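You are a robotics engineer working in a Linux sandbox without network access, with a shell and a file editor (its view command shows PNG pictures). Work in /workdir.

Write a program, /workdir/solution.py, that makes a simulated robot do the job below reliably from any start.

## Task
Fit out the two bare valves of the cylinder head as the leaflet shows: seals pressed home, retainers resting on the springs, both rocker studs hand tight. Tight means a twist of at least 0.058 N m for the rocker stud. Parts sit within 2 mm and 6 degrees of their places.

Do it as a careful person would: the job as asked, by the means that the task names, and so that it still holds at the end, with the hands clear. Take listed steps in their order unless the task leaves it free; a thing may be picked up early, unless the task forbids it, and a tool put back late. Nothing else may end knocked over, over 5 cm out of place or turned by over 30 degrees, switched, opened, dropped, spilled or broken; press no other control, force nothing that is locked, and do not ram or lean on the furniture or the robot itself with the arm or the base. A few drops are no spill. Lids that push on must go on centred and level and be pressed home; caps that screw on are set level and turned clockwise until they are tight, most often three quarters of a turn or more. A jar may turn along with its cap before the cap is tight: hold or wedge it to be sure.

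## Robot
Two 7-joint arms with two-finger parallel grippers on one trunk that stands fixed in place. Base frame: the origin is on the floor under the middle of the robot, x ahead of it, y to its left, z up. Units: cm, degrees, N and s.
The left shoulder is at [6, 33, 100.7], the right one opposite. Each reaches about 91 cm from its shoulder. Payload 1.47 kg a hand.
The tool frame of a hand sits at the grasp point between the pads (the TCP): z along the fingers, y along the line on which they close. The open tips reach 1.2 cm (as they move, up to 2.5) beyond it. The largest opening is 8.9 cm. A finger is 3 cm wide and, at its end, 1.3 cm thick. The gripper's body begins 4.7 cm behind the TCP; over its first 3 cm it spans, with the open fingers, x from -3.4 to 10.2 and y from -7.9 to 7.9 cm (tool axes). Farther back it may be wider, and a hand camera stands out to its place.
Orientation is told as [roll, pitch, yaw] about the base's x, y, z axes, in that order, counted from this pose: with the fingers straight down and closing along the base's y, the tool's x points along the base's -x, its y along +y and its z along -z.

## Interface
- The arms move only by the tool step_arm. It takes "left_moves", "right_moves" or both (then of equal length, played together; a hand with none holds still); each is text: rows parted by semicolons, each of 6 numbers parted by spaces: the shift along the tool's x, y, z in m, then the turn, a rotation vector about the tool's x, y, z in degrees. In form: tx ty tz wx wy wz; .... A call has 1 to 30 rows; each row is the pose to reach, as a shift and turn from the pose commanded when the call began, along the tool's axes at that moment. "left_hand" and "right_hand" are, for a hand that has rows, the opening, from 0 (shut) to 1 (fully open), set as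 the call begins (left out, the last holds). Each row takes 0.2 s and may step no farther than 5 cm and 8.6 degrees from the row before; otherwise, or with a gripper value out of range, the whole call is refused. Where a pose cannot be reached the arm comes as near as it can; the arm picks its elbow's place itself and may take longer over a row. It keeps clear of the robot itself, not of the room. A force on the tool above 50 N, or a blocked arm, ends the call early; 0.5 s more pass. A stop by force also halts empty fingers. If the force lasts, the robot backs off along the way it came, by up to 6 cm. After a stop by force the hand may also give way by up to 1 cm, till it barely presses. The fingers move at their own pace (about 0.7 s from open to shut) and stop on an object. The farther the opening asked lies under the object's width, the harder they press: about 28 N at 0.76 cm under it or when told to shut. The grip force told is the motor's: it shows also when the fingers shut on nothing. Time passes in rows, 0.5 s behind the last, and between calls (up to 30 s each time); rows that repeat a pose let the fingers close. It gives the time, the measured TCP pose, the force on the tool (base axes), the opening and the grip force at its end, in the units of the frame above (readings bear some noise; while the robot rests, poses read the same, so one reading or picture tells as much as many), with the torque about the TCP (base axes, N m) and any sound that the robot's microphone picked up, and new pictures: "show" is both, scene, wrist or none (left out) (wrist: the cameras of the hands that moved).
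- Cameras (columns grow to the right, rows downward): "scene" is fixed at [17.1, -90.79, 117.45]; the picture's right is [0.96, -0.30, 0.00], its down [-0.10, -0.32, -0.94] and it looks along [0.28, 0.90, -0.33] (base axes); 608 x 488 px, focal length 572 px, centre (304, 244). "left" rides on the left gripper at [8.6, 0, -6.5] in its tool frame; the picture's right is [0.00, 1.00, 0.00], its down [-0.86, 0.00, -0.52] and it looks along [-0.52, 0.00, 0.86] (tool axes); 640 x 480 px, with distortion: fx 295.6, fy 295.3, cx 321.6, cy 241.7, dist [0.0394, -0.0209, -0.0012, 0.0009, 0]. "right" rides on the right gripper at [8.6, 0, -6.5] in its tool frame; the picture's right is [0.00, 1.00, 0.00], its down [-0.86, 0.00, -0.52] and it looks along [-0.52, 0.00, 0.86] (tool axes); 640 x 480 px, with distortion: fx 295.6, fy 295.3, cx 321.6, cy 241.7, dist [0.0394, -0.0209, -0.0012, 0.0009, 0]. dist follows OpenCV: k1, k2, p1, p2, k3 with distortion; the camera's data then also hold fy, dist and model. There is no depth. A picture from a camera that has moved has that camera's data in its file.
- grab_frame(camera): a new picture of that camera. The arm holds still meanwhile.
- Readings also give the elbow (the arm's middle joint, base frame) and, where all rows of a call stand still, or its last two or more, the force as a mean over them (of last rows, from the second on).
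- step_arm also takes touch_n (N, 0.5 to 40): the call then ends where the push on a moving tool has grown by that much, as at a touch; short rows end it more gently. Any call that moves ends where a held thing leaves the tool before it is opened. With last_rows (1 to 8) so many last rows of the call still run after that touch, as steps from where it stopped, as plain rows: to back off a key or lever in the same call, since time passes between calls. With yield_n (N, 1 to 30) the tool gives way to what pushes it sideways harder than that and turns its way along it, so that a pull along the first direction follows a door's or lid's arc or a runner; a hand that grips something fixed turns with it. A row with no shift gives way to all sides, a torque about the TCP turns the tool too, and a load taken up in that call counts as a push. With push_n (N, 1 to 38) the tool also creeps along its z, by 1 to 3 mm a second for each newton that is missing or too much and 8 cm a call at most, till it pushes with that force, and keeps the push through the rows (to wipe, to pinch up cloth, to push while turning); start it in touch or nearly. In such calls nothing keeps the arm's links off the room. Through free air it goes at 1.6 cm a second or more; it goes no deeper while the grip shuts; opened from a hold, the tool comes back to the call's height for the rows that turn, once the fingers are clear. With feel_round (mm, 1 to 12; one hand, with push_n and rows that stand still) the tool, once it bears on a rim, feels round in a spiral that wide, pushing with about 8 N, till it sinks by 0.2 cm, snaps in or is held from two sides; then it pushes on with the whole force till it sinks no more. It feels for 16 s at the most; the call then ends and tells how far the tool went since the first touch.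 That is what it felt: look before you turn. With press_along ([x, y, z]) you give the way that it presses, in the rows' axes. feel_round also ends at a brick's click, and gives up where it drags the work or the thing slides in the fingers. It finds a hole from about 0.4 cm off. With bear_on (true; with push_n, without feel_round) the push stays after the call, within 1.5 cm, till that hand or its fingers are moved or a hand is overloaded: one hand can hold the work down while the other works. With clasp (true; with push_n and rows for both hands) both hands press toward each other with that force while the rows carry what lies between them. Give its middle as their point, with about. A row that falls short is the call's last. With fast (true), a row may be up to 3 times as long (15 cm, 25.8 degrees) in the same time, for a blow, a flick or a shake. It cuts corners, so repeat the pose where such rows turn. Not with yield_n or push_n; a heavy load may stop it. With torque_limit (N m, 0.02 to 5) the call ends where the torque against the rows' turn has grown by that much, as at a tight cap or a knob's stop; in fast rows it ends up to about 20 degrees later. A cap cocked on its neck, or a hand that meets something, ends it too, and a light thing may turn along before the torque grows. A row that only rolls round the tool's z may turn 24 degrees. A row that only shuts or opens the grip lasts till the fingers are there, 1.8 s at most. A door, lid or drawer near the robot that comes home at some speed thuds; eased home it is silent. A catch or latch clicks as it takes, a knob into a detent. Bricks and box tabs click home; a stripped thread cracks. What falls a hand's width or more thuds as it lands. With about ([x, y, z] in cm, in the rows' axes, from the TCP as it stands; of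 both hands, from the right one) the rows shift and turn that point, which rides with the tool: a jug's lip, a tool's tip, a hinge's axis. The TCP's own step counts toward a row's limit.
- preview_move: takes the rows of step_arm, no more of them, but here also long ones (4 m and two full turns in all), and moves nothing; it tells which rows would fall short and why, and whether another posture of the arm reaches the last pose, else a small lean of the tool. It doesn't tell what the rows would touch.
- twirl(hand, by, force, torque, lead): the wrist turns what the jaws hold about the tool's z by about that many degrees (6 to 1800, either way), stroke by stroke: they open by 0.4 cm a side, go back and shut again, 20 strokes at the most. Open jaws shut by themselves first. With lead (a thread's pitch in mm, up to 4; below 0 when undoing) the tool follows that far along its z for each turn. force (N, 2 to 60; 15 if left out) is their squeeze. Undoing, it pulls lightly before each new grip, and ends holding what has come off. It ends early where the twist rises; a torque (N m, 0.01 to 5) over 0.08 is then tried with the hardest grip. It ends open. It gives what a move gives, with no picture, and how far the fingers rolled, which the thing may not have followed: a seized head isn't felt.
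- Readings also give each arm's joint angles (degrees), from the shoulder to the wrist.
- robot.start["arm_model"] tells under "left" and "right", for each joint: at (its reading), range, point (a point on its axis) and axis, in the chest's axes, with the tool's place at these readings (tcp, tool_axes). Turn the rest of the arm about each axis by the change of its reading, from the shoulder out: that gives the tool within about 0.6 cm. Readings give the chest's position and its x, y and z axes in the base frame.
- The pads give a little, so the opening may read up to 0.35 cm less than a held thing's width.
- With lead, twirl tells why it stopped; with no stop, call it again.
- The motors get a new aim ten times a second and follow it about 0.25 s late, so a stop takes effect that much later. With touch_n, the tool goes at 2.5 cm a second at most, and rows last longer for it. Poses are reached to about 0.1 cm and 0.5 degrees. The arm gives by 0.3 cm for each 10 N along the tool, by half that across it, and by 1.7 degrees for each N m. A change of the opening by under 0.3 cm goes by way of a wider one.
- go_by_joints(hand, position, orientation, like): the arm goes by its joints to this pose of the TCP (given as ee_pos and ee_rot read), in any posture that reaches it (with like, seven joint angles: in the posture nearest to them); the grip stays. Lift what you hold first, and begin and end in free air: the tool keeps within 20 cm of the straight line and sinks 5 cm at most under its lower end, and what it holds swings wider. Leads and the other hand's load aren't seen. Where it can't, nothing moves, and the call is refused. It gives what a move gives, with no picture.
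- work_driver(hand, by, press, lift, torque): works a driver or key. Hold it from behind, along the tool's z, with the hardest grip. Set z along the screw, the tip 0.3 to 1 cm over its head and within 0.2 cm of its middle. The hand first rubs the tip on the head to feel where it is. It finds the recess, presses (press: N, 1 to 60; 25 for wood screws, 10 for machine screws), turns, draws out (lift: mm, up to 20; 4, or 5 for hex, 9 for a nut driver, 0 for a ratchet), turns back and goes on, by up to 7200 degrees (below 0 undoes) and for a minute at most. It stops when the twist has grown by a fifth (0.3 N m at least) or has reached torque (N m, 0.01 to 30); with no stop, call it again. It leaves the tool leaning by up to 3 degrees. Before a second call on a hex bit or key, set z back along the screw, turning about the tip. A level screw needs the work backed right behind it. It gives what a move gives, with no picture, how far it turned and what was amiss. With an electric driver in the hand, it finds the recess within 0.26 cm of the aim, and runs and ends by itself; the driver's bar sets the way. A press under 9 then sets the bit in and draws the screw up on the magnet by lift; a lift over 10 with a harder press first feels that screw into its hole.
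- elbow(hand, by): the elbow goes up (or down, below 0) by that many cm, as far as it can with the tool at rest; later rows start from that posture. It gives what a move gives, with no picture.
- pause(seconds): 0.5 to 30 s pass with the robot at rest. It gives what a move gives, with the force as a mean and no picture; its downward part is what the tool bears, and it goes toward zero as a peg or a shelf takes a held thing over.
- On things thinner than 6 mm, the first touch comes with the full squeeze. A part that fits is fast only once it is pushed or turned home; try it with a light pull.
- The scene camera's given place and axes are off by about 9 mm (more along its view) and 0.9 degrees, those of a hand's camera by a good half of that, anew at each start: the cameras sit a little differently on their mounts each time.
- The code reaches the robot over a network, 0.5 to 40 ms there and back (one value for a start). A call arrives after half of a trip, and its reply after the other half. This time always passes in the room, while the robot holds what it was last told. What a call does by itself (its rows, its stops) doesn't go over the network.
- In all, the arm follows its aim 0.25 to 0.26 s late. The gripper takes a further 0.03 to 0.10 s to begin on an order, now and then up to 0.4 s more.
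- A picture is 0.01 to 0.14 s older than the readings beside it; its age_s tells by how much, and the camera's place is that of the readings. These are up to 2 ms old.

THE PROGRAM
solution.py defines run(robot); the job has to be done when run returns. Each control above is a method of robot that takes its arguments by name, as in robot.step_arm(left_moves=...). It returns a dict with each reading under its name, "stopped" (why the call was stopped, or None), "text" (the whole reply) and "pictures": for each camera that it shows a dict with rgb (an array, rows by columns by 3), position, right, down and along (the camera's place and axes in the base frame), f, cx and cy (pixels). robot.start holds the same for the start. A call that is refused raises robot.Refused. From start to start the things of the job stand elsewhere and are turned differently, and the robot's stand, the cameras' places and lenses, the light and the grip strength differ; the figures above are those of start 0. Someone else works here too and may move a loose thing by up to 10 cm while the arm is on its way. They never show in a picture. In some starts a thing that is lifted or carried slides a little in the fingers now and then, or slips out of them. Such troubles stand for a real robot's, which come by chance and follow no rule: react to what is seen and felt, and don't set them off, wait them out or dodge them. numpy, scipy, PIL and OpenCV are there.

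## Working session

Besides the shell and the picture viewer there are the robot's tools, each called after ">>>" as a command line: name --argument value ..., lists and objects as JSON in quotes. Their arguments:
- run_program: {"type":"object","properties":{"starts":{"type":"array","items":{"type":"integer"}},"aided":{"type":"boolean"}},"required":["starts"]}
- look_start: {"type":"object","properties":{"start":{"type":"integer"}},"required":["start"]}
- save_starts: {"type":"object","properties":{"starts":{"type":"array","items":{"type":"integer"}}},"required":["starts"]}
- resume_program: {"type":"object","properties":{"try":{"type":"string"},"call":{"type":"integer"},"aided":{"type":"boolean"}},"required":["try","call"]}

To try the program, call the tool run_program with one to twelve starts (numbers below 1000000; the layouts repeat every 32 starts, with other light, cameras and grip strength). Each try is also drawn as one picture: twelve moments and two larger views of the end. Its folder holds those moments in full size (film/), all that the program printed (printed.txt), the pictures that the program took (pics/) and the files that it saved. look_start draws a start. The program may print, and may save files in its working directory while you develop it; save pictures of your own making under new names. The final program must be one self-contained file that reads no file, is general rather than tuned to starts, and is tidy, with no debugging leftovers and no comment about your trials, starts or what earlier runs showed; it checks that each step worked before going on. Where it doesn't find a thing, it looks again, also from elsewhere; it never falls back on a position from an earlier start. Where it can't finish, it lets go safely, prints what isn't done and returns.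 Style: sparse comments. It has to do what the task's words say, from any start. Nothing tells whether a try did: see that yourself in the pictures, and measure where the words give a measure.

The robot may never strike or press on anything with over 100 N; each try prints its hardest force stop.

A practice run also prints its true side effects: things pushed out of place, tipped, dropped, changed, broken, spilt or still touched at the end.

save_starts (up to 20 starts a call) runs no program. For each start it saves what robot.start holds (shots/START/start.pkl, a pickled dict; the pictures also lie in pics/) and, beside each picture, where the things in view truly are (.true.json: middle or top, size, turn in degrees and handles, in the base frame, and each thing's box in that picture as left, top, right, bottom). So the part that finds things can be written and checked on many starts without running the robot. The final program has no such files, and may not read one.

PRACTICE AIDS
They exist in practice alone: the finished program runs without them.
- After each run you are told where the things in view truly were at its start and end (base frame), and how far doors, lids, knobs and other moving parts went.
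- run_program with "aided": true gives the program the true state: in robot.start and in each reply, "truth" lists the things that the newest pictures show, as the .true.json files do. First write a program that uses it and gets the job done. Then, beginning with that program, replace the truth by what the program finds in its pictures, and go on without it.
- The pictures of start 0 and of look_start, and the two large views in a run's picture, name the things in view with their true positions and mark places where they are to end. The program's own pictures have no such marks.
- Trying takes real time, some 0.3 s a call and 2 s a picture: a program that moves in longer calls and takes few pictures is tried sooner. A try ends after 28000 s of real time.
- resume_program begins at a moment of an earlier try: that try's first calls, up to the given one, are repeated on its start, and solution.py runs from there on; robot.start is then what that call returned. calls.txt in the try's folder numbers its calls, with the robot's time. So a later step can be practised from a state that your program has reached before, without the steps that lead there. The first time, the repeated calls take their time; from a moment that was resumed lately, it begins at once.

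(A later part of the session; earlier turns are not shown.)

```bash
cd /workdir && cat src/e_arm.py src/f_plan.py && cat solution.py build.py wrap.py
```

```text
# ---------------------------------------------------------------- arms

class Arm:
    """One arm. Every move starts from the latest reading, so errors do not add up."""

    def __init__(self, robot, side, calibration):
        self.robot, self.side, self.calibration = robot, side, calibration
        self.sign = 1 if side == "left" else -1
        self.note(robot.start)
        self.base = np.array(robot.start["chest position"]) + robot.start["arm_model"][side]["point"][0]

    def note(self, reply):
        self.reply, self.gap = reply, reply[self.side + "_finger_gap"]
        self.position, self.axes = self.calibration.to_head(*tool_reading(reply, self.side))
        return reply

    @property
    def shoulder(self):
        return self.calibration.to_head(self.base)[0]

    def outward(self, position, axes):
        """The yaw at which the camera faces away from the shoulder, mid-range for the wrist."""
        way = position - 24.7 * axes[..., 2] - self.shoulder
        return np.degrees(np.arctan2(way[..., 1], way[..., 0])) + 180

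    def twist(self, position, axes):
        yaw = np.degrees(np.arctan2(-axes[..., 1, 0] - axes[..., 0, 1], axes[..., 1, 1] - axes[..., 0, 0]))
        return wrap(yaw - self.outward(position, axes))

    def stretch(self, position, axes):
        """The distance from the shoulder to the wrist."""
        fingers = axes[..., 2]
        way = position - 24.7 * fingers - self.shoulder
        return norm(way - 7.6 * unit(way - fingers * np.sum(way * fingers, -1, keepdims=True)))

    def effort(self, position, axes):
        """Nil in the middle of the arm's range, endless beyond it."""
        stretch, twist = self.stretch(position, axes), np.abs(self.twist(position, axes))
        return np.where((stretch > 64.2) | (stretch < 19) | (twist > 140), np.inf,
                        ramp(stretch, 61, 64) ** 2 + ramp(-stretch, -27, -19) ** 2 + 0.5 * ramp(twist, 70, 140) ** 2)

    def path(self, start, end, pace=4.5, turn_pace=8.0):
        """Poses from one pose to another; the wrist turns the way that its range allows."""
        twists = [self.twist(*start), self.twist(*end)]
        wrist = self.sign * self.reply[self.side + "_joint angles"][6]
        for k, (position, axes) in enumerate((start, end)):
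            if abs(wrist - twists[k]) > 250 and np.trace(axes.T @ self.axes) > 2.9:
                twists[k] += np.copysign(360, wrist)
        yaws = np.array(twists) + [self.outward(*start), self.outward(*end)]
        turned = np.hypot(yaws[1] - yaws[0], angle(start[1][:, 2], end[1][:, 2]))
        count = int(np.ceil(max(norm(end[0] - start[0]) / pace, turned / turn_pace, 1)))
        while True:
            poses = [(start[0] + t * (end[0] - start[0]),
                      frame_of(-unit((1 - t) * start[1][:, 2] + t * end[1][:, 2]))
                      @ hand_axes((1 - t) * yaws[0] + t * yaws[1], 0)) for t in np.linspace(0, 1, count + 1)]
            if all(np.trace(a[1].T @ b[1]) > 1 + 2 * np.cos(np.radians(turn_pace + 0.2)) for a, b in zip(poses, poses[1:])):
                return poses[1:]
            count += 1

    def rows(self, poses):
        return ";".join(" ".join(f"{v:.5f}" for v in (
            *(position - self.position) @ self.axes / 100,
            *Rotation.from_matrix(self.axes.T @ axes).as_rotvec(degrees=True))) for position, axes in poses)

    def step(self, poses, gap=None, **options):
        options[self.side + "_moves"] = self.rows(poses)
        if gap is not None:
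            options[self.side + "_hand"] = float(np.clip(gap / 8.9, 0, 1))
        return self.note(self.robot.step_arm(**options))

    @property
    def pose(self):
        return self.position, self.axes

    def go(self, *stops, gap=None, look=False, pace=4.5, **options):
        """Moves through the poses; with look, returns the picture taken at the last one."""
        stops = list(stops)
        while True:
            poses, ends = [], []
            for start, end in zip([self.pose] + stops, stops):
                poses += self.path(start, end, pace)
                ends.append(len(poses))
            if len(poses) < 30:
                break
            if self.step(poses[:24], gap, **options)["stopped"] or norm(self.position - poses[23][0]) > 2:
                raise Trouble(f"the {self.side} arm was held up: {self.reply['stopped'] or 'out of reach'}")
            stops = [stop for stop, end in zip(stops, ends) if end > 24]
        if not look:
            return self.step(poses, gap, **options)
        view = View(self.step(poses + poses[-1:], gap, show="wrist", **options), self.side)
        view.holes = self.calibration.place(view)
        self.position, self.axes = view.tool
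        return view

    def eye_at(self, eye, yaw, tilt):
        axes = hand_axes(yaw, tilt)
        return np.array(eye, float) - axes @ self.calibration.mount(self.side)[0], axes

    def park(self):
        spot = self.shoulder + [24, 17 * self.sign, 10]
        yaw = self.outward(spot, DOWN) + np.clip(self.twist(*self.pose), -120, 120)
        self.go((spot, hand_axes(yaw, 0)))


# ---------------------------------------------------------------- planning

def box(*spans):
    """Points on the edges and the near face of a box on the hand; the last span counts back from the TCP."""
    grid = np.stack(np.meshgrid(*[np.linspace(a, b, 2 + int((b - a) / 1.6)) for a, b in spans]), -1).reshape(-1, 3)
    ends = (grid == grid.min(0)) | (grid == grid.max(0))
    return grid[(ends.sum(1) > 1) | (grid[:, 2] == spans[2][0])] * [1, 1, -1]


# The gripper's body, its knuckles, its plug, the camera with its stalk, and the wrist.
BODY = np.concatenate([box((-2.6, 3), (-5.2, 5.2), (4.7, 15)), box((-0.8, 0.8), (-8.7, 8.7), (4.3, 9)),
                       box((-5.5, -3.4), (-1.7, 1.7), (8, 12)), box((8.4, 10.2), (-1.3, 1.3), (6.1, 9.8)),
                       box((3, 11.1), (-1.3, 1.3), (7.7, 10)), ring(4.5, -16, 12)[0], ring(6, -22, 12)[0]])
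SPINS = np.array([about(Z, yaw) for yaw in range(0, 360, 10)])
TILTS = (0, 6, 12, 18, 25, 32, 38, 45, 52, 58, 75, 90, 105, 114, 122, 135, 148)
RISE = 6.0


def hand_room(position, axes, gap, parts, whole=True):
    """How much room each point of the hand, or of its fingertips, has beyond what it needs. Poses may be stacked."""
    points = finger_points(gap, np.linspace(-1.5, 1.5, 7))
    needs = 0.03 + 0.05 * (tip_reach(gap) - points[:, 2])
    if whole:
        points, needs = np.r_[points, BODY], np.r_[needs, np.full(len(BODY), 0.45)]
    else:
        points, needs = points[needs < 0.09], needs[needs < 0.09]
    return clearance(position[..., None, :] + points @ np.swapaxes(axes, -1, -2), parts) - needs


def tightness(room):
    return np.inf if room.min() < 0 else 0.7 * np.exp(-room.min() / 0.35) + 0.02 * np.exp(-room / 0.5).sum() ** 0.7


def along(way):
    """Offsets along a way, and on upward from its end."""
    legs = [np.linspace(a, b, 1 + int(norm(b - a) / 1.1), endpoint=False) for a, b in zip(way, way[1:])]
    return np.concatenate(legs + [way[-1] + np.outer([0, 2, 4.5, 8, 12], Z)])


class Grip:
    """How a part sits in the hand: the tilt between their axes, and where on the pads its hold lies."""

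    def __init__(self, shape, hold, tilt, depth, shift):
        height, self.width, low, high = hold
        self.tilt, self.axes = tilt, hand_axes(0, tilt)
        tip = Z * height + self.axes @ [shift, 0, depth]
        self.position = tip - self.axes[:, 2] * tip_reach(self.width)
        self.cost = np.inf
        fingers = self.position + finger_points(self.width + 0.4, np.linspace(-1.5, 1.5, 13)) @ self.axes.T
        for aside in (0, -0.3, 0.3) if shape.distance(fingers).min() > 0.1 else ():
            band = (Z * np.linspace(low, high, 40)[:, None] + aside * X - tip) @ self.axes
            depths = -band[(np.abs(band[:, 0]) < 1.4) & (band[:, 2] < 0), 2]
            share = min(len(depths) / 40 * (high - low) / min(high - low, 1.4), 1)
            if share > 0.25:
                self.cost = min(self.cost, 4 * (1 - share) + 3 * (1 - min(depths.max() / 0.5, 1)) + 10 * abs(aside)
                                + 0.4 * abs(shift) + 0.3 * shape.holds.index(hold) + min(abs(tilt), 45) / 60)

    @staticmethod
    @cache
    def all(shape):
        tilts = [tilt for tilt in sorted({*TILTS, *np.negative(TILTS)}) if abs(tilt) < 60 or shape.height > 1.3]
        depths = (-0.3, -0.13, 0.03, 0.16, 0.3, 0.5) if shape.height < 2 else (0.03, 0.3, 0.55, 0.9)
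        shifts = (0, -0.5, 0.5, -1, 1) + (-1.4, 1.4) * (shape is SEAL)
        grips = [Grip(shape, *way) for way in product(shape.holds, tilts, depths, shifts)]
        return sorted((grip for grip in grips if grip.cost < np.inf), key=lambda grip: grip.cost)

    def pose(self, part, spin):
        axes = part.axes @ spin
        return part.position + axes @ self.position, axes @ self.axes


# A way is a list of offsets from the hand's pose at the part: one for the open hand, one for it with the part.
Access = namedtuple("Access", "cost spin gap empty laden")
Target = namedtuple("Target", "part drop cost final")
Carry = namedtuple("Carry", "cost arm part grip pick target place")


class Planner:
    """Finds the grip and the arm with which a part can be taken and put somewhere else."""

    def __init__(self, arms, others, active=None, barred=()):
        self.arms, self.others, self.active, self.barred, self.known = arms, others, active, barred, {}

    def access(self, part, grip, arm, drop=None):
        """The best way for the arm to pick the part up or, given the drop that is allowed, to put it down."""
        key = part, grip, drop
            spins = SPINS if part.shape.round else SPINS[::18]
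            positions, axes = grip.pose(part, spins)
            positions = positions + Z * (drop or 0)
            costs = (angle(axes[..., 2], -Z) / 45) ** 2
            costs[costs > 2.1] = np.inf
            for gap, whole in ((grip.width, False), (grip.width + 0.7, False), (grip.width + 0.7, True)):
                if (free := costs < np.inf).any():
                    room = hand_room(positions[free], axes[free], gap, self.others, whole)
                    costs[free] += np.where(room.min(1) < 0, np.inf, 0)
            self.known[key] = spins, positions, axes, costs, {}
        spins, positions, axes, costs, ways = self.known[key]
        costs = costs + arm.effort(positions, axes)
        best = None
        for k in np.argsort(costs):
            if costs[k] >= (best.cost - 0.3 if best else np.inf):
                break
            if k not in ways:
                ways[k] = self.ways(part, grip, positions[k], axes[k], drop is None)
            if ways[k]:
                cost, gap, empty, laden = ways[k]
                cost += costs[k] + arm.effort(positions[k] + [empty[-1], laden[-1]] + 0.5 * Z, axes[k]).max()
                if cost < (best.cost if best else np.inf):
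                    best = Access(cost, spins[k], gap, empty, laden)
        return best

    def ways(self, part, grip, position, axes, picking):
        """The opening and the ways in and out that leave the hand and the part room, with their cost."""
        ways = [np.array([0 * Z, RISE * Z])]
        back = -axes[:, 2]
        if picking and back[2] < 0.97:
            for side, lift, slant in product((0, -5, 5), (0.3, 2.2), (back, unit(back - 0.6 * Z))):
                ways.append(np.cumsum([0 * Z, 0.2 * Z, side * Y, (lift - 0.2) * Z, (RISE - lift) * slant], 0))
        best = (np.inf,)
        for (k, way), spare in product(enumerate(ways[:5]), (1.3, 0.7)):
            cost = 0.3 * (k > 0) + (spare < 1) * (0.6 if picking else 0.2)
            if cost < best[0] - 0.3:
                cost += tightness(hand_room(position + along(way), axes, grip.width + spare, self.others))
                best = min(best, (cost, grip.width + spare, way), key=lambda option: option[0])
        body = part.place(part.shape.faces)
        for way in [best[2]] + ways if best[0] < np.inf else ():
            room = clearance(body + along(way)[:, None], self.others).min(1)
            if not picking or (room.min() > min(room[0], 0.2) - 0.05 and room[-6:].min() > min(room[0] + 0.1, 0.2) - 0.05
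                               and hand_room(position + along(way), axes, grip.width, self.others).min() > 0):
                return *best, way
        return None

    def carry(self, part, targets):
        """The best carry to any of the targets; a weak grip counts for more on the way to a final place."""
        best, bound = None, np.inf
        for grip in Grip.all(part.shape):
            if grip.cost > bound:
                break
            for arm in self.arms:
                pick = (grip, arm) not in self.barred and self.access(part, grip, arm)
                for target in targets if pick else ():
                    if place := self.access(target.part, grip, arm, target.drop):
                        cost = (grip.cost + 2 * target.final * max(grip.cost - 2.5, 0) + pick.cost + place.cost
                                + target.cost + 0.3 * (arm is not self.active))
                        if cost < (best.cost if best else np.inf):
                            best = Carry(cost, arm, part, grip, pick, target, place)
                            bound = min(bound, cost - 1.2, grip.cost + 1.5 + target.cost)
        return best

    def rests(self, shape):
        """Places on the open table where a part may be put down for a new grip."""
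        spots = np.array([(-24, y, TABLE + 1) for y in range(-24, 25, 2)], float)
        room = np.min([norm(spots - part.middle) for part in self.others] + [np.full(len(spots), 9)], 0)
        room -= np.abs(spots[:, 1] - 5) / 30
        standing, lying = [], []
        for _ in range(2):
            x, y, _ = spots[room.argmax()]
            room[np.abs(spots[:, 1] - y) < 10] = 0
            standing += [Target(resting(shape, x, y, 0, heading), 0.1, 0, False) for heading in ([0] if shape.round else [0, 90, 270])]
            lying += [Target(resting(shape, x, y, 90, heading), 0.7, 1, False) for heading in range(0, 360, 45) if shape.height > 1.3]
        return standing + lying

    def route(self, part, targets):
        """The first carry on the way to one of the targets: straight there, or by way of the table."""
        def cheapest(carries):
            return min(filter(None, carries), key=lambda carry: carry.cost, default=None)

        starts = [part]
        if part.shape in (SHIM, SPRING):
            starts = [p for p in (part, Part.around(part.shape, part.middle, part.axes @ about(X, 180))) if p.lean < 125]
        best = cheapest(self.carry(start, targets) for start in starts)
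        if best and best.cost < 8:
            return best
        # A small part that lies awkwardly can also be taken askew.
        askew = [Part.around(part.shape, part.middle, about(Z, yaw) @ part.axes)
                 for yaw in (-28, -14, 14, 28) if part.shape is SEAL and 45 < part.lean < 135]
        rests, found = self.rests(part.shape), []
        for group in (starts, askew):
            for rest in rests:
                first = cheapest(self.carry(start, [rest]) for start in group)
                if first and (second := self.carry(rest.part, targets) if targets else first):
                    found.append(first._replace(cost=first.cost + second.cost))
                    if rest.cost == 0 or len(found) > 3:
                        break
            if found or best:
                break
        return cheapest(found + [best])


import sys; sys.path.insert(0,'/workdir')
from wrap import Logged
exec(''.join(open('/workdir/src/'+f).read() for f in ('a_base.py','b_view.py','e_arm.py')))
def run(robot):
    robot=Logged(robot)
    try: job(robot)
    finally: robot.save()
def job(robot):
    V=[View(robot.start,k) for k in SIDES]
    F=[find_head(v) for v in V]
    cal=Calibration(max(F)[1:],V)
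    for k in np.argsort([-f[0] for f in F]): cal.place(V[k])
    A={s:Arm(robot,s,cal) for s in SIDES}
    A['left'].park();H=[]
    for side in ('right','left'):
        a=A[side];s=a.sign;a.note(a.reply)
        P=[a.eye_at((-20,-6*s,15),90*s,12),a.eye_at((-20,15*s,15),90*s,12),a.eye_at((-6,9*s,21),130*s,35),a.eye_at((-6,5*s,21),230*s,35),
           a.eye_at((-23,12*s,15),-90*s,12),a.eye_at((-23,33*s,15),-90*s,12)]
        if a.twist(*a.pose)*s>0: P=P[::-1]
        for p in P:
            v=a.go(p,look=True);H.append(v.holes)
            if norm(a.position-p[0])>1: print('short',side,a.position-p[0])
        if side=='right': a.park()
    print(H,np.round(cal.state[:3],2))
import glob
def source(upto='z'):
    return ''.join(open(f).read() for f in sorted(glob.glob('/workdir/src/*.py')) if f.split('/')[-1][0]<=upto).rstrip()+'\n'
def load(upto='z'):
    import importlib.util,sys
    open('/workdir/main.py','w').write(source(upto))
    import main
    return main
if __name__=='__main__': open('/workdir/main.py','w').write(source())
import pickle,time,numpy as np
class Logged:
    def __init__(s,robot):
        s._r=robot;s.start=robot.start;s.Refused=robot.Refused;s.log=[('start',{},robot.start,0)];s.t0=time.time()
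    def __getattr__(s,name):
        f=getattr(s._r,name)
        def call(**kw):
            try:o=f(**kw)
            except s.Refused as e:
                s.log.append((name,kw,dict(refused=str(e)),time.time()-s.t0));raise
            s.log.append((name,kw,o,time.time()-s.t0));return o
        return call
    def save(s): pickle.dump(s.log,open('log.pkl','wb'))
```

```bash
cd /workdir && cat t10.py lay.py t4.py ov.py showv.py; ls; ls runs | tail -30
```

```text
import build;build.load()
from main import *
from lay import things,origin,SH
import pickle,sys,time,os,types
SHP=dict(shim=SHIM,plate=PLATE,seat=SEAT,stud=STUD,seal=SEAL,spring=SPRING,retainer=RETAINER)
def parts(s):
    if os.path.exists(f'v/det{s}.pkl') and len(d:=pickle.load(open(f'v/det{s}.pkl','rb')))==12:
        return [Part(SHP[n.split()[-1]],a,b) for n,a,b in d]
    out=[]
    for t in things(s):
        if t['name'] in SH:
            sh=SHP[SH[t['name']]];c=np.array(t['centre'])-origin(s)
            if sh is PLATE: ax=about(Z,t['yaw']+90);out.append(Part(sh,c-ax@[1.1,0,.6],ax));continue
            h=0 if t['tilt']>50 and c[0]>-17 else 180 if t['tilt']>50 else 90
            if s==26 and sh is SEAL: h=20
            if sh.height<1 and t['tilt']: h=-90 if min(PEGS,key=lambda y:abs(y-c[1]))>c[1] else 90
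            out.append(Part.around(sh,c+[0,0,.03],about(Z,h)@about(Y,t['tilt'])))
    return out
def goals():
    L,R=VALVES.values();G=[(SHIM,0,L,0),(PLATE,STUD_X,(L+R)/2,BOSS_TOP),(SEAT,0,L,.15),(SEAT,0,R,0),(STUD,STUD_X,L,2.15),(STUD,STUD_X,R,2.15)]
    G+=[(sh,0,y,z+.15*(y==L and sh is not SEAL)) for sh,z in((SEAL,1.13),(SPRING,.17),(RETAINER,4.77)) for y in (L,R)]
    return [Part(g[0],g[1:]) for g in G]
def desc(c):
    g=c.grip;tilt=g.tilt;tip=g.position+g.axes[:,2]*tip_reach(g.width)
    a=g.pose(c.part,c.pick.spin);b=g.pose(c.target.part,c.place.spin)
    return '%s%s b%d e%.1f/%.1f c%.1f(%.1f,%.1f,%.1f) t%d'%(c.part.shape.name[:4],c.arm.side[0].upper(),tilt,tip[2],tip[0],c.cost,g.cost,c.pick.cost,c.place.cost,angle(a[1][:,2],-Z))
if __name__=='__main__':
  for s in map(int,sys.argv[1:]):
    st=pickle.load(open(f'shots/{s}/start.pkl','rb'));V=[View(st,k) for k in SIDES];st['arm_model']=pickle.load(open('runs/011_start1/arm_model.pkl','rb'))
    cal=Calibration(np.r_[origin(s),0],V);rb=types.SimpleNamespace(start=st)
    arms=[Arm(rb,k,cal) for k in SIDES];loose=parts(s);fitted=[];out=[];t0=time.time()
    for goal in goals():
        sh=goal.shape;T=[Target(goal,sh.drop,0,True)]+[Target(Part(SEAL,goal.position+Z*3),0,2.5,True)]*(sh is SEAL)
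        for k in range(5):
            c=None
            for p in sorted([p for p in loose if p.shape is sh],key=lambda p:(p.position[2]<0,p.lean>35)):
                t1=time.time()
                if c:=Planner(arms,[q for q in loose+fitted if q is not p]).route(p,T):break
            if not c: out.append('NONE '+sh.name);break
            loose.remove(p)
            if c.cost>4 or time.time()-t1>15 or c.target.part is not goal or len(sys.argv)<4: out.append(desc(c)+('' if c.target.part is goal else '->%s l%d'%(np.round(c.target.part.middle),c.target.part.lean))+' %.0fs'%(time.time()-t1))
            if c.target.part is goal: break
            loose.append(c.target.part)
        fitted.append(Part(sh,goal.position-Z*1.1*(sh is STUD)))
    print(s,'%.0fs'%(time.time()-t0),' | '.join(out),flush=True)
import json,glob,numpy as np,pickle
def things(s):
    D={}
    for f in sorted(glob.glob(f'/workdir/shots/{s}/pics/*.true.json')):
        for t in json.load(open(f))['things']:
            D[(t['name'],tuple(t['centre']))]=t
    return list(D.values())
SH={'red spring shim':'shim','brass spring seat':'seat','blue stem seal':'seal','black valve spring':'spring','silver spring retainer':'retainer','rocker stud':'stud','black guide plate':'plate'}
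def origin(s):
    t=[t for t in things(s) if 'shim' in t['name']][0]
    return np.array([t['centre'][0]+17,t['centre'][1]-26,84.2])
if __name__=='__main__':
  for s in range(32):
    O=origin(s);T=things(s)
    out=[]
    for k in ['plate','seat','stud','seal','spring','retainer']:
        for t in T:
            if SH.get(t['name'])==k:
                c=np.array(t['centre'])-O*[1,1,0]
                out.append('%s(%.1f,%.1f,%.1f%s)'%(k[:4],*c,'' if t['tilt']==0 and k!='plate' else '|%d,%d'%(t['tilt'],t['yaw'])))
    print(s,O[:2],' '.join(out))
import build;build.load()
from main import *
import sys,time,pickle
SV=pickle.load(open('surveys.pkl','rb'))
SHP=dict(shim=SHIM,seal=SEAL,seat=SEAT,plate=PLATE,spring=SPRING,stud=STUD,retainer=RETAINER)
only=[a for a in sys.argv[1:] if a in SHP]
for cal,W,T,s in [SV[int(k)] for k in sys.argv[1:] if k.isdigit()]:
    S=Search([Sight(v) for v in W]);taken=[];out=[];t0=time.time()
    for k,sh in SHP.items():
        n=1 if k in('shim','plate') else 2
        F=S.find(sh,n,taken)
        for p in F[:n]:
            c=p.middle if sh.round else p.place(np.array([1.1,0,.6]))
            t=min([t for t in T if t[0]==k],key=lambda t:norm(t[1]-c));e=c-t[1]
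            if norm(e)>.2 or abs(p.lean-t[2])>4 or t[2]>40 or p.score<sh.sure+.06: out.append('%s[%.2f e%s l%d/%d h%d/%d]'%(k,p.score,np.round(e,2),p.lean,t[2],np.degrees(np.arctan2(p.axes[1,2],p.axes[0,2])),t[3]))
        if len(F)<n: out.append('MISSING '+k)
        taken+=[p for p in F[:n] if p.score>sh.sure]
    print(s,'%.0fs'%(time.time()-t0),*out)
    pickle.dump([(p.shape.name,p.position,p.axes) for p in taken],open(f'v/det{s}.pkl','wb'))
import cv2,numpy as np
def overlay(sight,part,others=(),half=2.6,size=260,label='',dots=True):
    v=sight.view;c=v.project(part.middle);r=half*295/((part.middle-v.eye)@v.axes[:,2])
    k=size/2/r;A=np.array([[k,0,size/2-k*c[0]],[0,k,size/2-k*c[1]]])
    im=cv2.warpAffine(v.rgb,A,(size,size),flags=cv2.INTER_CUBIC)
    im=np.clip(im.astype(float)*(230/max(np.percentile(im,99),60)),0,255).astype('u1')
    m=sight.model(part,others) if dots else None
    if m is not None:
        for p in m[0][:len(m[2])]@A[:,:2].T+A[:,2]: cv2.circle(im,tuple(np.int32(p*16)),12,(0,255,0),-1,cv2.LINE_AA,4)
    cv2.putText(im,label,(2,12),0,.45,(255,255,0),1)
    return im
import sys,glob
from mont import *
d=sys.argv[1]
L=pickle.load(open(glob.glob('runs/'+d+'*')[-1]+'/log.pkl','rb'))
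ims=[];sel=[int(a) for a in sys.argv[2:]]
for i,(n,kw,o,t) in enumerate(L):
    if i==0 or (sel and i not in sel): continue
    for k,p in o.get('pictures',{}).items():
        im=p['rgb'].copy();cv2.putText(im,'%d %s'%(i,k),(5,20),0,.7,(255,255,0),2);ims.append(im)
mont(ims,3,'v/a.png',1 if len(ims)<=6 else .8)
__pycache__
an1.py
build.py
cache.py
cams3.pkl
data.py
dev.py
g2.py
geo.py
lay.py
main.py
mont.py
o1.txt
o2.txt
ov.py
pics
rect.py
runs
sfm.py
shots
show.py
showv.py
solution.py
src
start0
surveys.pkl
t1.py
t10.py
t11.py
t2.py
t3.py
t4.py
t5.py
t6.py
t7.py
t8.py
t9.py
v
wrap.py
002_start1
004_start0
005_start3
006_start3
007_start3
008_start3
009_start3
010_start9
011_start1
012_start27
012_start31
013_start32
013_start37
013_start43
013_start44
013_start45
013_start47
013_start48
013_start55
013_start56
013_start58
013_start60
013_start62
```

View /workdir/start0/pics/000_scene.png

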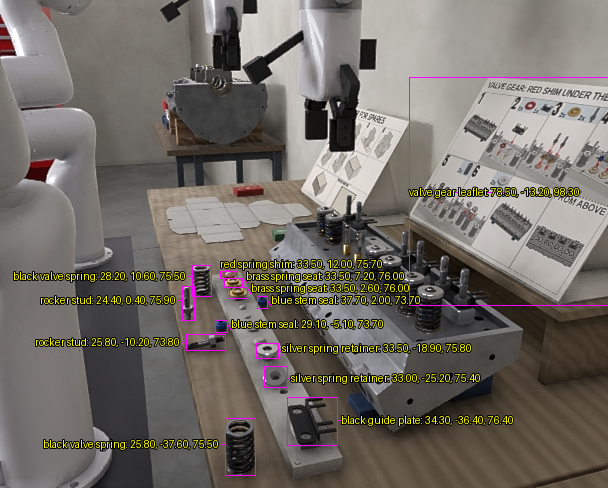

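```bash
cd /workdir && cat runs/011_start1/printed.txt | cut -c1-260 | head -70; cat runs/010_start9/printed.txt | cut -c1-260 | head -70
```

```text
0  [ 25.  58. 114.] [25.3, 58.02, 114.09] [0.0, -0.2, 0.0] None 1.6 F [0.5, -0.8, -0.6] g 8.88 0.0 [-61 -29   6 115   3  94 124] 1.4
1  [ 36. -15. 102.] [35.79, -15.04, 101.98] [-0.1, 5.0, -85.2] None 4.5 F [0.1, -0.9, -0.4] g 8.87 0.1 [ 30 -27  -1 134   4  71 -68] 3.7
2  [ 26.88 -13.75  95.81] [26.77, -13.89, 95.88] [0.0, 11.9, -150.1] None 7.0 F [0.7, -0.7, -0.1] g 3.2 0.2 [ 21 -52  21 160  18  59  -1] 5.4
3  [ 26.88 -13.75  78.31] [26.76, -13.93, 78.08] [-0.1, 11.8, -150.1] None 8.7 F [-0.2, -0.4, 0.2] g 3.2 0.0 [ 23 -18  31 175  26  10  -2] 7.3
RESYNC [ 26.88216263 -13.75256338  75.8085237 ] ["stopped in row 2 (right hand): the force on the tool changed by as much as was asked; the commanded pose now lies on the row's line, as far along as the tool got"]
4 down [ 26.76 -13.93  75.8 ] [26.76, -13.93, 75.8] [-0.1, 11.9, -150.1] stopped in row 2 (right hand): the force on the tool changed by as much as was asked; the commanded pose now lies on the row's line, as far along as the tool got 10.5 F [-0.3, -0.3, -0.5]
5 grip [ 26.76 -13.93  75.8 ] [26.76, -13.91, 75.84] [-0.1, 11.9, -150.1] None 11.8 F [-1.2, -0.4, 1.3] g 1.81 20.6 [ 17  -8  36 175  22   0   1] 9.4
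6  [ 26.88 -13.75  97.81] [27.13, -13.77, 97.59] [-0.1, 11.8, -150.1] None 13.8 F [-0.2, -0.2, -0.2] g 1.81 20.4 [ 22 -52  19 158  16  62  -1] 11.4
7  [50.58  9.26 97.63] [50.94, 9.22, 97.41] [0.0, 11.9, -150.1] None 16.3 F [0.2, 0.2, 0.9] g 1.81 20.6 [ 17  22  33  94 -18  57  25] 14.7
8 hover [50.58  9.26 92.63] [50.53, 9.13, 92.39] [-0.1, 11.9, -150.1] None 17.4 F [-0.9, 0.3, 0.4] g 1.81 20.3 [ 17  24  31  99 -20  50  27] 16.9
   TRUTH [([39.0, -1.9, 73.7], 42.0, 0), ([50.6, 9.1, 90.5], -53.0, 0)]
err [ 0.1   -0.115 -0.07 ]
9 fix [50.48  9.38 92.7 ] [50.36, 9.23, 92.57] [-0.1, 11.9, -150.1] None 18.3 F [-0.9, 0.2, -0.4] g 1.81 20.9 [ 17  24  31  99 -20  50  27] 17.8
RESYNC [50.48216263  9.37743662 86.3285237 ] ["stopped in row 1 (right hand): the force on the tool changed by as much as was asked; the commanded pose now lies on the row's line, as far along as the tool got"]
10 set2 [50.35  9.22 91.01] [50.35, 9.22, 91.01] [0.0, 11.8, -150.1] stopped in row 1 (right hand): the force on the tool changed by as much as was asked; the commanded pose now lies on the row's line, as far along as the tool got 19.7 F [-0.5, -0.8, -0.3] g 1
   TRUTH [([39.0, -1.9, 73.7], 42.0, 0), ([50.5, 9.3, 89.1], -53.0, 0)]
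["stopped in row 1 (right hand): the force on the tool changed by as much as was asked; the commanded pose now lies on the row's line, as far along as the tool got"]
RESYNC [50.35       9.22      86.3285237] ["stopped in row 1 (right hand): the force on the tool changed by as much as was asked; the commanded pose now lies on the row's line, as far along as the tool got"]
11 set4 [50.37  9.21 91.02] [50.37, 9.21, 91.02] [-0.1, 11.9, -150.1] stopped in row 1 (right hand): the force on the tool changed by as much as was asked; the commanded pose now lies on the row's line, as far along as the tool got 20.7 F [0.1, 0.3, 0.6] g 1.8
   TRUTH [([39.0, -1.9, 73.7], 42.0, 0), ([50.5, 9.2, 89.1], -53.0, 0)]
["stopped in row 1 (right hand): the force on the tool changed by as much as was asked; the commanded pose now lies on the row's line, as far along as the tool got"]
RESYNC [50.37       9.21      86.3285237] ["stopped in row 1 (right hand): the force on the tool changed by as much as was asked; the commanded pose now lies on the row's line, as far along as the tool got"]
12 set8 [50.38  9.22 90.97] [50.38, 9.22, 90.97] [-0.1, 11.9, -150.1] stopped in row 1 (right hand): the force on the tool changed by as much as was asked; the commanded pose now lies on the row's line, as far along as the tool got 21.6 F [0.6, 0.2, 0.0] g 1.8
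   TRUTH [([39.0, -1.9, 73.7], 42.0, 0), ([50.5, 9.3, 89.0], -52.0, 1)]
["stopped in row 1 (right hand): the force on the tool changed by as much as was asked; the commanded pose now lies on the row's line, as far along as the tool got"]
RESYNC [50.38       9.22      86.3285237] ['heard: snap', "stopped in row 2 (right hand): the force on the tool changed by as much as was asked; the commanded pose now lies on the row's line, as far along as the tool got"]
13 set16 [50.31  9.25 87.9 ] [50.31, 9.25, 87.9] [0.0, 11.8, -150.1] stopped in row 2 (right hand): the force on the tool changed by as much as was asked; the commanded pose now lies on the row's line, as far along as the tool got 23.6 F [2.4, 3.5, -6.7] g 1.7
   TRUTH [([39.0, -1.9, 73.7], 42.0, 0), ([50.5, 9.2, 86.0], -50.0, 0)]
['heard: snap', "stopped in row 2 (right hand): the force on the tool changed by as much as was asked; the commanded pose now lies on the row's line, as far along as the tool got"]
RESYNC [50.31       9.25      86.3285237] ["stopped in row 2 (right hand): the force on the tool changed by as much as was asked; the commanded pose now lies on the row's line, as far along as the tool got"]
14 set24 [50.51  9.04 87.85] [50.51, 9.04, 87.85] [0.1, 11.9, -150.0] stopped in row 2 (right hand): the force on the tool changed by as much as was asked; the commanded pose now lies on the row's line, as far along as the tool got 25.0 F [1.0, 0.0, -0.8] g 1.
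   TRUTH [([39.0, -1.9, 73.7], 42.0, 0), ([50.5, 9.2, 86.0], -49.0, 0)]
["stopped in row 2 (right hand): the force on the tool changed by as much as was asked; the commanded pose now lies on the row's line, as far along as the tool got"]
RESYNC [50.51       9.04      86.3285237] []
15 set34 [50.64  9.3  87.37] [50.64, 9.3, 87.37] [0.0, 12.3, -150.0] None 26.3 F [-2.6, -4.5, 13.3] g 1.77 19.7 [ 19  28  28 102 -24  43  30] 33.7
   TRUTH [([39.0, -1.9, 73.7], 42.0, 0), ([50.5, 9.2, 86.0], -47.0, 0)]
[]
16 open [50.64  9.3  87.37] [50.64, 9.29, 87.37] [0.0, 12.3, -150.1] None 28.1 F [-0.2, -0.5, -0.3] g 2.36 0.0 [ 19  28  28 102 -24  43  30] 35.0
RESYNC [50.64  9.3  94.37] []
17 after [50.55  9.35 93.59] [50.55, 9.35, 93.59] [-0.2, 11.8, -150.1] None 29.2 F [0.4, 0.5, 0.1] g 2.36 0.0 [ 18  24  31  97 -19  52  26] 36.7
   TRUTH [([39.0, -1.9, 73.7], 42.0, 0), ([50.5, 9.2, 86.0], -47.0, 0)]
18  [24.65 -6.68 99.24] [24.75, -6.58, 98.99] [0.2, 8.0, -130.0] None 31.5 F [-0.4, -0.1, 0.4] g 4.54 0.0 [ 24 -41  26 147  19  64 -12] 38.0
19  [24.65 -6.68 81.74] [24.64, -6.91, 81.49] [0.2, 7.8, -130.1] None 33.2 F [0.0, -0.8, 0.0] g 4.54 0.0 [ 24 -19  37 164  24  25 -11] 39.6
20 down [24.65 -6.68 79.24] [24.55, -6.86, 79.03] [0.2, 7.9, -130.2] None 34.9 F [0.7, -0.1, -0.2] g 4.54 0.1 [ 21 -12  39 165  21  18  -9] 40.6
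21 grip [24.65 -6.68 79.24] [24.55, -6.86, 79.03] [0.2, 7.9, -130.2] None 36.4 F [0.4, 0.0, 0.4] g 3.18 27.6 [ 21 -12  39 165  21  18  -9] 41.7
RESYNC [ 24.65227922  -6.67604677 101.23520261] ['stopped in row 7 (right hand): the held thing left the tool; the commanded pose is now the measured one']
22  [ 24.68  -6.96 101.12] [24.68, -6.96, 101.12] [0.3, 8.2, -129.8] stopped in row 7 (right hand): the held thing left the tool; the commanded pose is now the measured one 38.5 F [-1.0, 0.2, 0.2] g 2.39 0.0 [ 24 -42  24 144  18  68 -12] 43.1
23  [ 50.35   9.04 101.36] [50.25, 9.05, 101.19] [0.1, 8.1, -130.0] None 40.8 F [0.5, 0.7, -0.9] g 2.39 0.0 [ 19  23  30  85 -12  67   0] 45.6
24 hover [50.35  9.04 96.36] [50.2, 9.02, 96.5] [0.1, 8.2, -130.0] None 41.9 F [0.2, -0.3, -0.6] g 2.39 0.1 [ 19  24  29  92 -12  60   1] 47.7
   TRUTH [([33.5, 27.2, 76.0], 90.0, 0), ([23.5, -5.9, 75.5], -22.0, 0), ([33.5, 1.1, 75.8], 90.0, 0), ([33.5, 22.6, 76.0], 90.0, 0), ([40.6, 33.7, 75.5], 78.0, 0), ([33.6, -9.9, 75.1], 99.0, 0), ([33.5, 32.0, 75.7], 90.0, 0)]
err [-17.     -8.115 -16.87 ]
RESYNC [ 67.35227922  17.15395323 113.22520261] []
25 fix [ 58.7   13.01 104.52] [58.7, 13.01, 104.52] [0.1, 8.3, -130.3] None 43.4 F [0.2, -0.2, -0.1] g 2.39 0.1 [ 37  57  21  21 -17  95  -5] 49.1
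26 set [58.7  13.01 98.02] [58.64, 13.15, 98.38] [0.2, 8.3, -130.3] None 46.7 F [0.0, 0.6, 1.1] g 2.39 0.1 [ 31  44  18  54 -12  75  -4] 52.5
   TRUTH [([33.5, 27.2, 76.0], 90.0, 0), ([23.5, -5.9, 75.5], -22.0, 0), ([33.5, 1.1, 75.8], 90.0, 0), ([33.5, 22.6, 76.0], 90.0, 0), ([40.6, 33.7, 75.5], 78.0, 0), ([33.6, -9.9, 75.1], 99.0, 0), ([33.5, 32.0, 75.7], 90.0, 0)]
[]
27 open [58.7  13.01 98.02] [58.65, 13.14, 98.37] [0.2, 8.3, -130.3] None 48.0 F [0.0, 0.1, 1.2] g 3.8 0.1 [ 31  44  18  54 -12  75  -4] 53.4
RESYNC [ 58.7   13.01 105.02] []
28 after [ 58.82  13.17 104.39] [58.82, 13.17, 104.39] [0.3, 8.5, -130.2] None 49.1 F [0.4, 1.2, 0.7] g 3.8 0.1 [ 37  55  17  23 -13  94  -6] 55.6
   TRUTH [([33.5, 27.2, 76.0], 90.0, 0), ([23.5, -5.9, 75.5], -22.0, 0), ([33.5, 1.1, 75.8], 90.0, 0), ([33.5, 22.6, 76.0], 90.0, 0), ([40.6, 33.7, 75.5], 78.0, 0), ([33.6, -9.9, 75.1], 99.0, 0), ([33.5, 32.0, 75.7], 90.0, 0)]
29  [33.5   1.1  98.13] [33.46, 1.03, 97.77] [-0.4, 7.8, -129.8] None 51.6 F [0.7, -1.3, 0.0] g 4.07 0.1 [ 16 -15  33 130  10  55  -7] 57.2
30  [33.5   1.1  80.63] [33.3, 0.85, 80.62] [-0.4, 7.8, -129.7] None 53.3 F [0.4, -0.3, -0.2] g 4.07 0.0 [ 15   8  35 143  -9  24   8] 58.3
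31 down [33.5   1.1  78.13] [33.39, 0.78, 78.11] [-0.4, 7.8, -129.7] None 55.0 F [0.9, -0.1, 0.4] g 4.07 0.0 [ 18  12  31 143 -16  20  13] 60.3
32 grip [33.5   1.1  78.13] [33.4, 0.79, 78.12] [-0.4, 7.8, -129.7] None 56.6 F [-0.4, 0.0, 0.3] g 3.07 24.6 [ 18  12  31 143 -16  20  13] 62.3
33  [ 33.5    1.1  100.13] [33.21, 0.92, 100.48] [-0.4, 7.8, -129.7] None 58.5 F [0.5, -0.5, -1.1] g 3.07 25.1 [ 12 -17  35 127  12  60  -9] 65.5
34  [50.5   9.22 98.1 ] [50.0, 8.9, 98.07] [-0.2, 7.9, -129.8] None 60.3 F [0.8, 0.1, -1.4] g 3.07 24.4 [ 15  24  35  90 -14  63   2] 69.1
35 hover [50.5   9.22 93.1 ] [50.14, 8.88, 93.14] [-0.2, 7.9, -129.8] None 61.5 F [-0.2, -0.7, -0.5] g 3.07 24.3 [ 15  26  34  95 -16  56   3] 72.0
   TRUTH [([50.3, 9.2, 90.9], 90.0, 0), ([33.6, -9.9, 75.1], 99.0, 0)]
err [-0.2   -0.015  0.15 ]
36 fix [50.7   9.23 92.95] [50.43, 8.98, 92.99] [-0.2, 7.9, -129.8] None 62.4 F [-0.3, 0.3, 0.9] g 3.07 25.0 [ 16  27  33  94 -16  56   3] 73.5
0  [ 25.  58. 114.] [25.14, 58.01, 113.81] [-0.1, 0.0, 0.1] None 3.0 F [0.4, -0.3, 0.2] g 8.87 0.0 [  58  -76  -36  109  -49  131 -169] 2.5
1  [ 40. -20. 102.] [40.06, -19.75, 102.05] [0.1, 5.0, -85.1] None 5.9 F [-0.7, -0.7, 0.0] g 8.9 0.0 [ 43 -25 -21 131  -4  71 -70] 4.9
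2  [ 37.9  -32.2   93.67] [37.86, -32.05, 93.71] [-0.3, 10.2, 179.9] None 9.1 F [-0.2, 0.8, -1.0] g 7.87 0.1 [ 11 -37 -10 157  -8  50   8] 8.2
3  [ 37.9  -32.2   80.17] [37.89, -32.3, 80.37] [-0.3, 10.1, 180.0] None 10.6 F [0.0, -1.1, 0.5] g 7.87 0.0 [ 11 -15 -12 168  -9  17   8] 9.5
4 down [ 37.9  -32.2   77.67] [37.93, -32.28, 77.76] [-0.3, 10.1, 180.0] None 12.3 F [-0.2, 0.7, -0.2] g 7.87 0.1 [ 12  -8 -13 168  -8  10   7] 10.9
5 grip [ 37.9  -32.2   77.67] [37.93, -32.28, 77.77] [-0.3, 10.1, 180.0] None 13.9 F [-0.4, 0.5, 0.8] g 7.01 18.5 [ 12  -8 -13 168  -8  10   7] 13.2
6  [ 37.9  -32.2   97.67] [38.05, -32.17, 97.56] [-0.3, 10.1, 180.0] None 15.6 F [-0.5, -0.2, -0.7] g 7.01 17.7 [ 12 -39 -10 152  -8  57   8] 15.6
7  [59.8  -3.42 94.69] [59.79, -3.28, 94.79] [-0.3, 10.1, 180.0] None 18.4 F [-0.4, -0.2, -1.3] g 7.01 18.1 [25 22  7 94 -9 56 36] 19.5
8 hover [59.8  -3.42 89.69] [59.6, -3.24, 89.68] [-0.3, 10.1, 179.9] None 19.5 F [-0.9, 0.0, -0.5] g 7.01 18.1 [ 25  25   6  98 -10  49  36] 23.1
   TRUTH [([61.1, -3.3, 88.1], -89.0, 6)]
err [-0.1    0.115 -0.32 ]
9 fix [59.9  -3.53 90.01] [59.8, -3.43, 89.98] [-0.3, 10.1, 179.9] None 20.5 F [0.2, 0.9, -0.7] g 7.01 17.9 [ 25  25   6  98 -10  49  36] 24.3
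RESYNC [59.89739229 -3.53       88.00617358] ["stopped in row 1 (right hand): the force on the tool changed by as much as was asked; the commanded pose now lies on the row's line, as far along as the tool got"]
10 set [59.8  -3.42 88.73] [59.8, -3.42, 88.73] [-0.3, 10.1, 180.0] stopped in row 1 (right hand): the force on the tool changed by as much as was asked; the commanded pose now lies on the row's line, as far along as the tool got 21.9 F [-0.3, -0.5, -0.5] g 7.
   TRUTH [([61.1, -3.4, 87.2], -89.0, 1)]
11 open [59.8  -3.42 88.73] [59.8, -3.4, 88.74] [-0.3, 10.1, 180.0] None 23.3 F [-0.3, 0.6, 0.0] g 7.6 0.0 [ 25  26   6  99 -10  47  37] 28.9
12 after [59.8  -3.42 95.73] [59.72, -3.32, 95.66] [-0.3, 10.1, 180.0] None 24.4 F [-0.5, -0.2, -0.3] g 7.6 0.0 [25 22  7 93 -9 57 35] 31.3
   TRUTH [([61.0, -3.3, 87.0], -89.0, 0)]
13  [ 33.8  -19.1   95.08] [33.69, -19.06, 94.95] [0.2, -0.4, -150.1] None 26.8 F [-0.3, -0.2, -0.4] g 2.58 0.0 [ 22 -31   4 148   2  63  -5] 33.6
14  [ 33.8  -19.1   81.58] [33.69, -19.03, 81.57] [0.2, -0.4, -150.1] None 28.3 F [1.0, 0.1, -0.6] g 2.58 0.1 [ 22 -14   6 160   2  34  -5] 34.9
15 down [ 33.8  -19.1   79.08] [33.8, -19.16, 79.05] [0.2, -0.4, -150.1] None 30.1 F [0.2, 0.1, -0.3] g 2.58 0.1 [ 21  -9   6 161   1  28  -4] 36.4
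16 grip [ 33.8  -19.1   79.08] [33.8, -19.16, 79.06] [0.2, -0.4, -150.1] None 31.6 F [0.1, 0.9, 0.6] g 0.95 22.8 [ 21  -9   6 161   1  28  -4] 38.8
17  [ 33.8  -19.1   99.08] [33.91, -19.14, 99.02] [0.2, -0.4, -150.1] None 33.4 F [0.1, 0.4, -0.4] g 0.95 22.9 [ 21 -32   4 142   2  70  -6] 41.0
18  [60.1  -5.78 98.4 ] [60.22, -5.6, 98.31] [0.3, -0.4, -150.1] None 35.8 F [0.0, 0.2, -0.4] g 0.95 22.3 [22 28  6 77 -3 76 -1] 44.5
19 hover [60.1  -5.78 93.4 ] [60.11, -5.67, 93.31] [0.3, -0.4, -150.2] None 37.0 F [0.3, 0.1, -0.4] g 0.95 23.4 [22 29  6 84 -4 68 -1] 47.4
   TRUTH [([60.2, -5.7, 90.2], -34.0, 0), ([33.8, -12.9, 75.9], 159.0, 0)]
err [ 0.1    0.085 -0.07 ]
20 fix [60.   -5.87 93.47] [60.14, -5.74, 93.5] [0.2, -0.3, -150.1] None 38.0 F [1.2, -0.6, -0.8] g 0.95 22.8 [22 28  6 84 -4 68 -1] 48.5
RESYNC [60.         -5.87       91.47143526] ["stopped in row 1 (right hand): the force on the tool changed by as much as was asked; the commanded pose now lies on the row's line, as far along as the tool got"]
21 set [60.05 -5.83 92.37] [60.05, -5.83, 92.37] [0.2, -0.3, -150.1] stopped in row 1 (right hand): the force on the tool changed by as much as was asked; the commanded pose now lies on the row's line, as far along as the tool got 39.3 F [0.2, 0.1, 0.8] g 0.95
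   TRUTH [([60.1, -5.8, 89.3], -34.0, 0), ([33.8, -12.9, 75.9], 159.0, 0)]
22 feel [60.05 -5.83 92.37] [60.13, -5.82, 92.3] [0.2, 0.4, -150.2] None 56.5 F [-2.3, 0.0, 6.5] g 0.95 23.0 [22 28  7 86 -4 65 -1] 68.9
   TRUTH [([60.1, -5.8, 89.3], -36.0, 0), ([33.8, -12.9, 75.9], 159.0, 0)]
['the right tool went since the first touch: [0.07, 0.04, -0.07]']
['fingers rolled: 720.0', 'strokes: 6']
23 twirl [60.11 -5.72 91.84] [60.11, -5.72, 91.84] [0.5, 0.2, -150.2] None 103.3 F [-0.1, 0.1, -0.5] g 1.54 0.1 [19 29 10 86 -6 65  0] 116.0
24 tw [60.11 -5.72 91.84] [60.11, -5.72, 91.84] [0.5, 0.2, -150.2] None 104.2 F [-0.1, -0.3, 0.7] g 1.54 0.1 [19 29 10 86 -6 65  0] 118.4
   TRUTH [([60.1, -5.8, 88.9], -36.0, 0), ([33.8, -12.9, 75.9], 159.0, 0)]
['fingers rolled: 720.0', 'strokes: 6']
25 twirl [60.03 -5.75 91.58] [60.03, -5.75, 91.58] [0.7, 0.5, -150.4] None 151.3 F [0.1, 0.1, 1.4] g 1.54 0.0 [19 29 10 87 -6 64  1] 163.4
26 tw [60.03 -5.75 91.58] [60.03, -5.75, 91.58] [0.7, 0.5, -150.4] None 152.2 F [0.1, -0.3, -1.2] g 1.54 0.1 [19 29 10 87 -6 64  1] 165.9
   TRUTH [([60.1, -5.8, 88.6], -38.0, 0), ([33.8, -12.9, 75.9], 159.0, 0)]
['fingers rolled: 661.0', 'strokes: 6', 'stopped: the twist at the wrist rose to the torque asked for']
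27 twirl [59.97 -5.74 91.15] [59.97, -5.74, 91.15] [0.1, 0.5, 135.5] the twist at the wrist rose to the torque asked for 196.6 F [-0.6, -0.2, 0.4] g 1.54 0.0 [28 29 -1 87  0 64 71] 217.5
28 tw [59.97 -5.74 91.15] [59.97, -5.74, 91.15] [0.1, 0.5, 135.4] None 197.5 F [-0.2, 0.8, 0.0] g 1.54 0.1 [28 29 -1 87  0 64 71] 220.1
   TRUTH [([60.1, -5.8, 88.2], 33.0, 0), ([33.8, -12.9, 75.9], 159.0, 0)]
['fingers rolled: 2.0', 'strokes: 2', 'stopped: the twist at the wrist rose to the torque asked for']
29 twirl [59.96 -5.73 91.16] [59.96, -5.73, 91.16] [0.1, 0.6, 132.0] the twist at the wrist rose to the torque asked for 207.8 F [-1.6, -0.1, 0.4] g 1.54 0.1 [28 29 -2 87  0 64 75] 235.3
30 tw [59.96 -5.73 91.16] [59.96, -5.73, 91.16] [0.1, 0.6, 132.0] None 208.8 F [0.0, 0.3, -0.4] g 1.54 0.0 [28 29 -2 87  0 64 75] 238.4
   TRUTH [([60.1, -5.8, 88.2], 33.0, 0), ([33.8, -12.9, 75.9], 159.0, 0)]
31 open [59.96 -5.73 91.16] [59.96, -5.73, 91.15] [0.1, 0.6, 132.0] None 210.5 F [-0.4, 0.5, -0.1] g 1.76 0.1 [28 29 -2 87  0 64 75] 239.9
32 after [59.96 -5.73 98.16] [59.82, -5.92, 98.34] [0.1, 0.6, 132.0] None 211.8 F [-0.2, -0.3, 0.4] g 1.76 0.0 [28 26 -2 79  0 74 74] 242.6
   TRUTH [([60.1, -5.8, 88.2], 33.0, 0), ([33.8, -12.9, 75.9], 159.0, 0)]
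33  [ 33.4  -13.13  95.01] [33.42, -12.86, 95.04] [-0.3, 18.2, -150.0] None 214.5 F [-0.7, -0.1, 1.2] g 2.58 0.1 [ 38 -39  -1 159  -4  42  10] 245.0
34  [ 33.4  -13.13  81.51] [33.4, -13.1, 81.65] [-0.3, 18.1, -150.1] None 216.1 F [-0.9, -0.5, 1.1] g 2.58 0.0 [ 33 -16   2 170  -7   8  12] 246.4
35 down [ 33.4  -13.13  79.01] [33.44, -13.02, 79.03] [-0.3, 18.2, -150.1] None 217.8 F [0.2, 0.5, -0.3] g 2.58 0.0 [ 26  -8   8 170 -12   0  16] 248.0
36 grip [ 33.4  -13.13  79.01] [33.44, -13.03, 79.03] [-0.3, 18.1, -150.1] None 219.3 F [0.8, 0.7, 0.2] g 0.93 23.1 [ 26  -8   8 170 -12   0  16] 249.8
37  [ 33.4  -13.13  99.01] [33.39, -13.12, 98.84] [-0.3, 18.1, -150.1] None 221.1 F [-0.1, -0.2, 0.7] g 0.93 22.2 [ 39 -42  -2 154  -4  50  10] 253.1
38  [59.7  -1.27 98.33] [59.74, -1.36, 98.27] [-0.3, 18.1, -150.1] None 223.4 F [0.2, -0.9, 0.0] g 0.93 22.9 [ 36  16  -6 100   2  46  -1] 256.8
39 hover [59.7  -1.27 93.33] [59.78, -1.25, 93.46] [-0.3, 18.2, -150.1] None 224.6 F [0.4, 0.1, -0.9] g 0.93 22.4 [ 35  19  -5 104   3  39  -1] 260.1
   TRUTH [([60.1, -5.8, 88.2], 33.0, 0), ([60.1, -1.0, 90.2], 161.0, 2)]
err [ 0.     0.045 -0.07 ]
40 fix [59.7  -1.32 93.4 ] [59.79, -1.25, 93.43] [-0.3, 18.1, -150.1] None 225.5 F [0.1, 0.3, -0.1] g 0.93 22.6 [ 35  19  -5 104   3  39  -1] 261.3
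RESYNC [59.70354338 -1.31889434 91.39892866] ["stopped in row 1 (right hand): the force on the tool changed by as much as was asked; the commanded pose now lies on the row's line, as far along as the tool got"]
41 set [59.76 -1.32 92.83] [59.76, -1.32, 92.83] [-0.3, 18.1, -150.1] stopped in row 1 (right hand): the force on the tool changed by as much as was asked; the commanded pose now lies on the row's line, as far along as the tool got 226.7 F [-0.2, -0.1, 1.1] g 
   TRUTH [([60.1, -5.8, 88.2], 33.0, 0), ([60.1, -1.0, 89.6], 161.0, 2)]
RESYNC [59.76 -1.32 92.83] ['the right tool went since the first touch: [-0.12, -0.07, -0.38]', 'stopped in row 2 (right hand): it sank and bears again, or is held from two sides; the commanded pose is now the measured one']
42 feel [59.68 -1.29 92.47] [59.68, -1.29, 92.47] [0.3, 18.6, -149.8] stopped in row 2 (right hand): it sank and bears again, or is held from two sides; the commanded pose is now the measured one 233.8 F [2.0, 0.8, -0.6] g 0.95 22.2 [ 35  20  -5 105   2  37  -
   TRUTH [([60.1, -5.8, 88.2], 32.0, 0), ([60.1, -1.0, 89.3], 159.0, 0)]
['the right tool went since the first touch: [-0.12, -0.07, -0.38]', 'stopped in row 2 (right hand): it sank and bears again, or is held from two sides; the commanded pose is now the measured one']
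```

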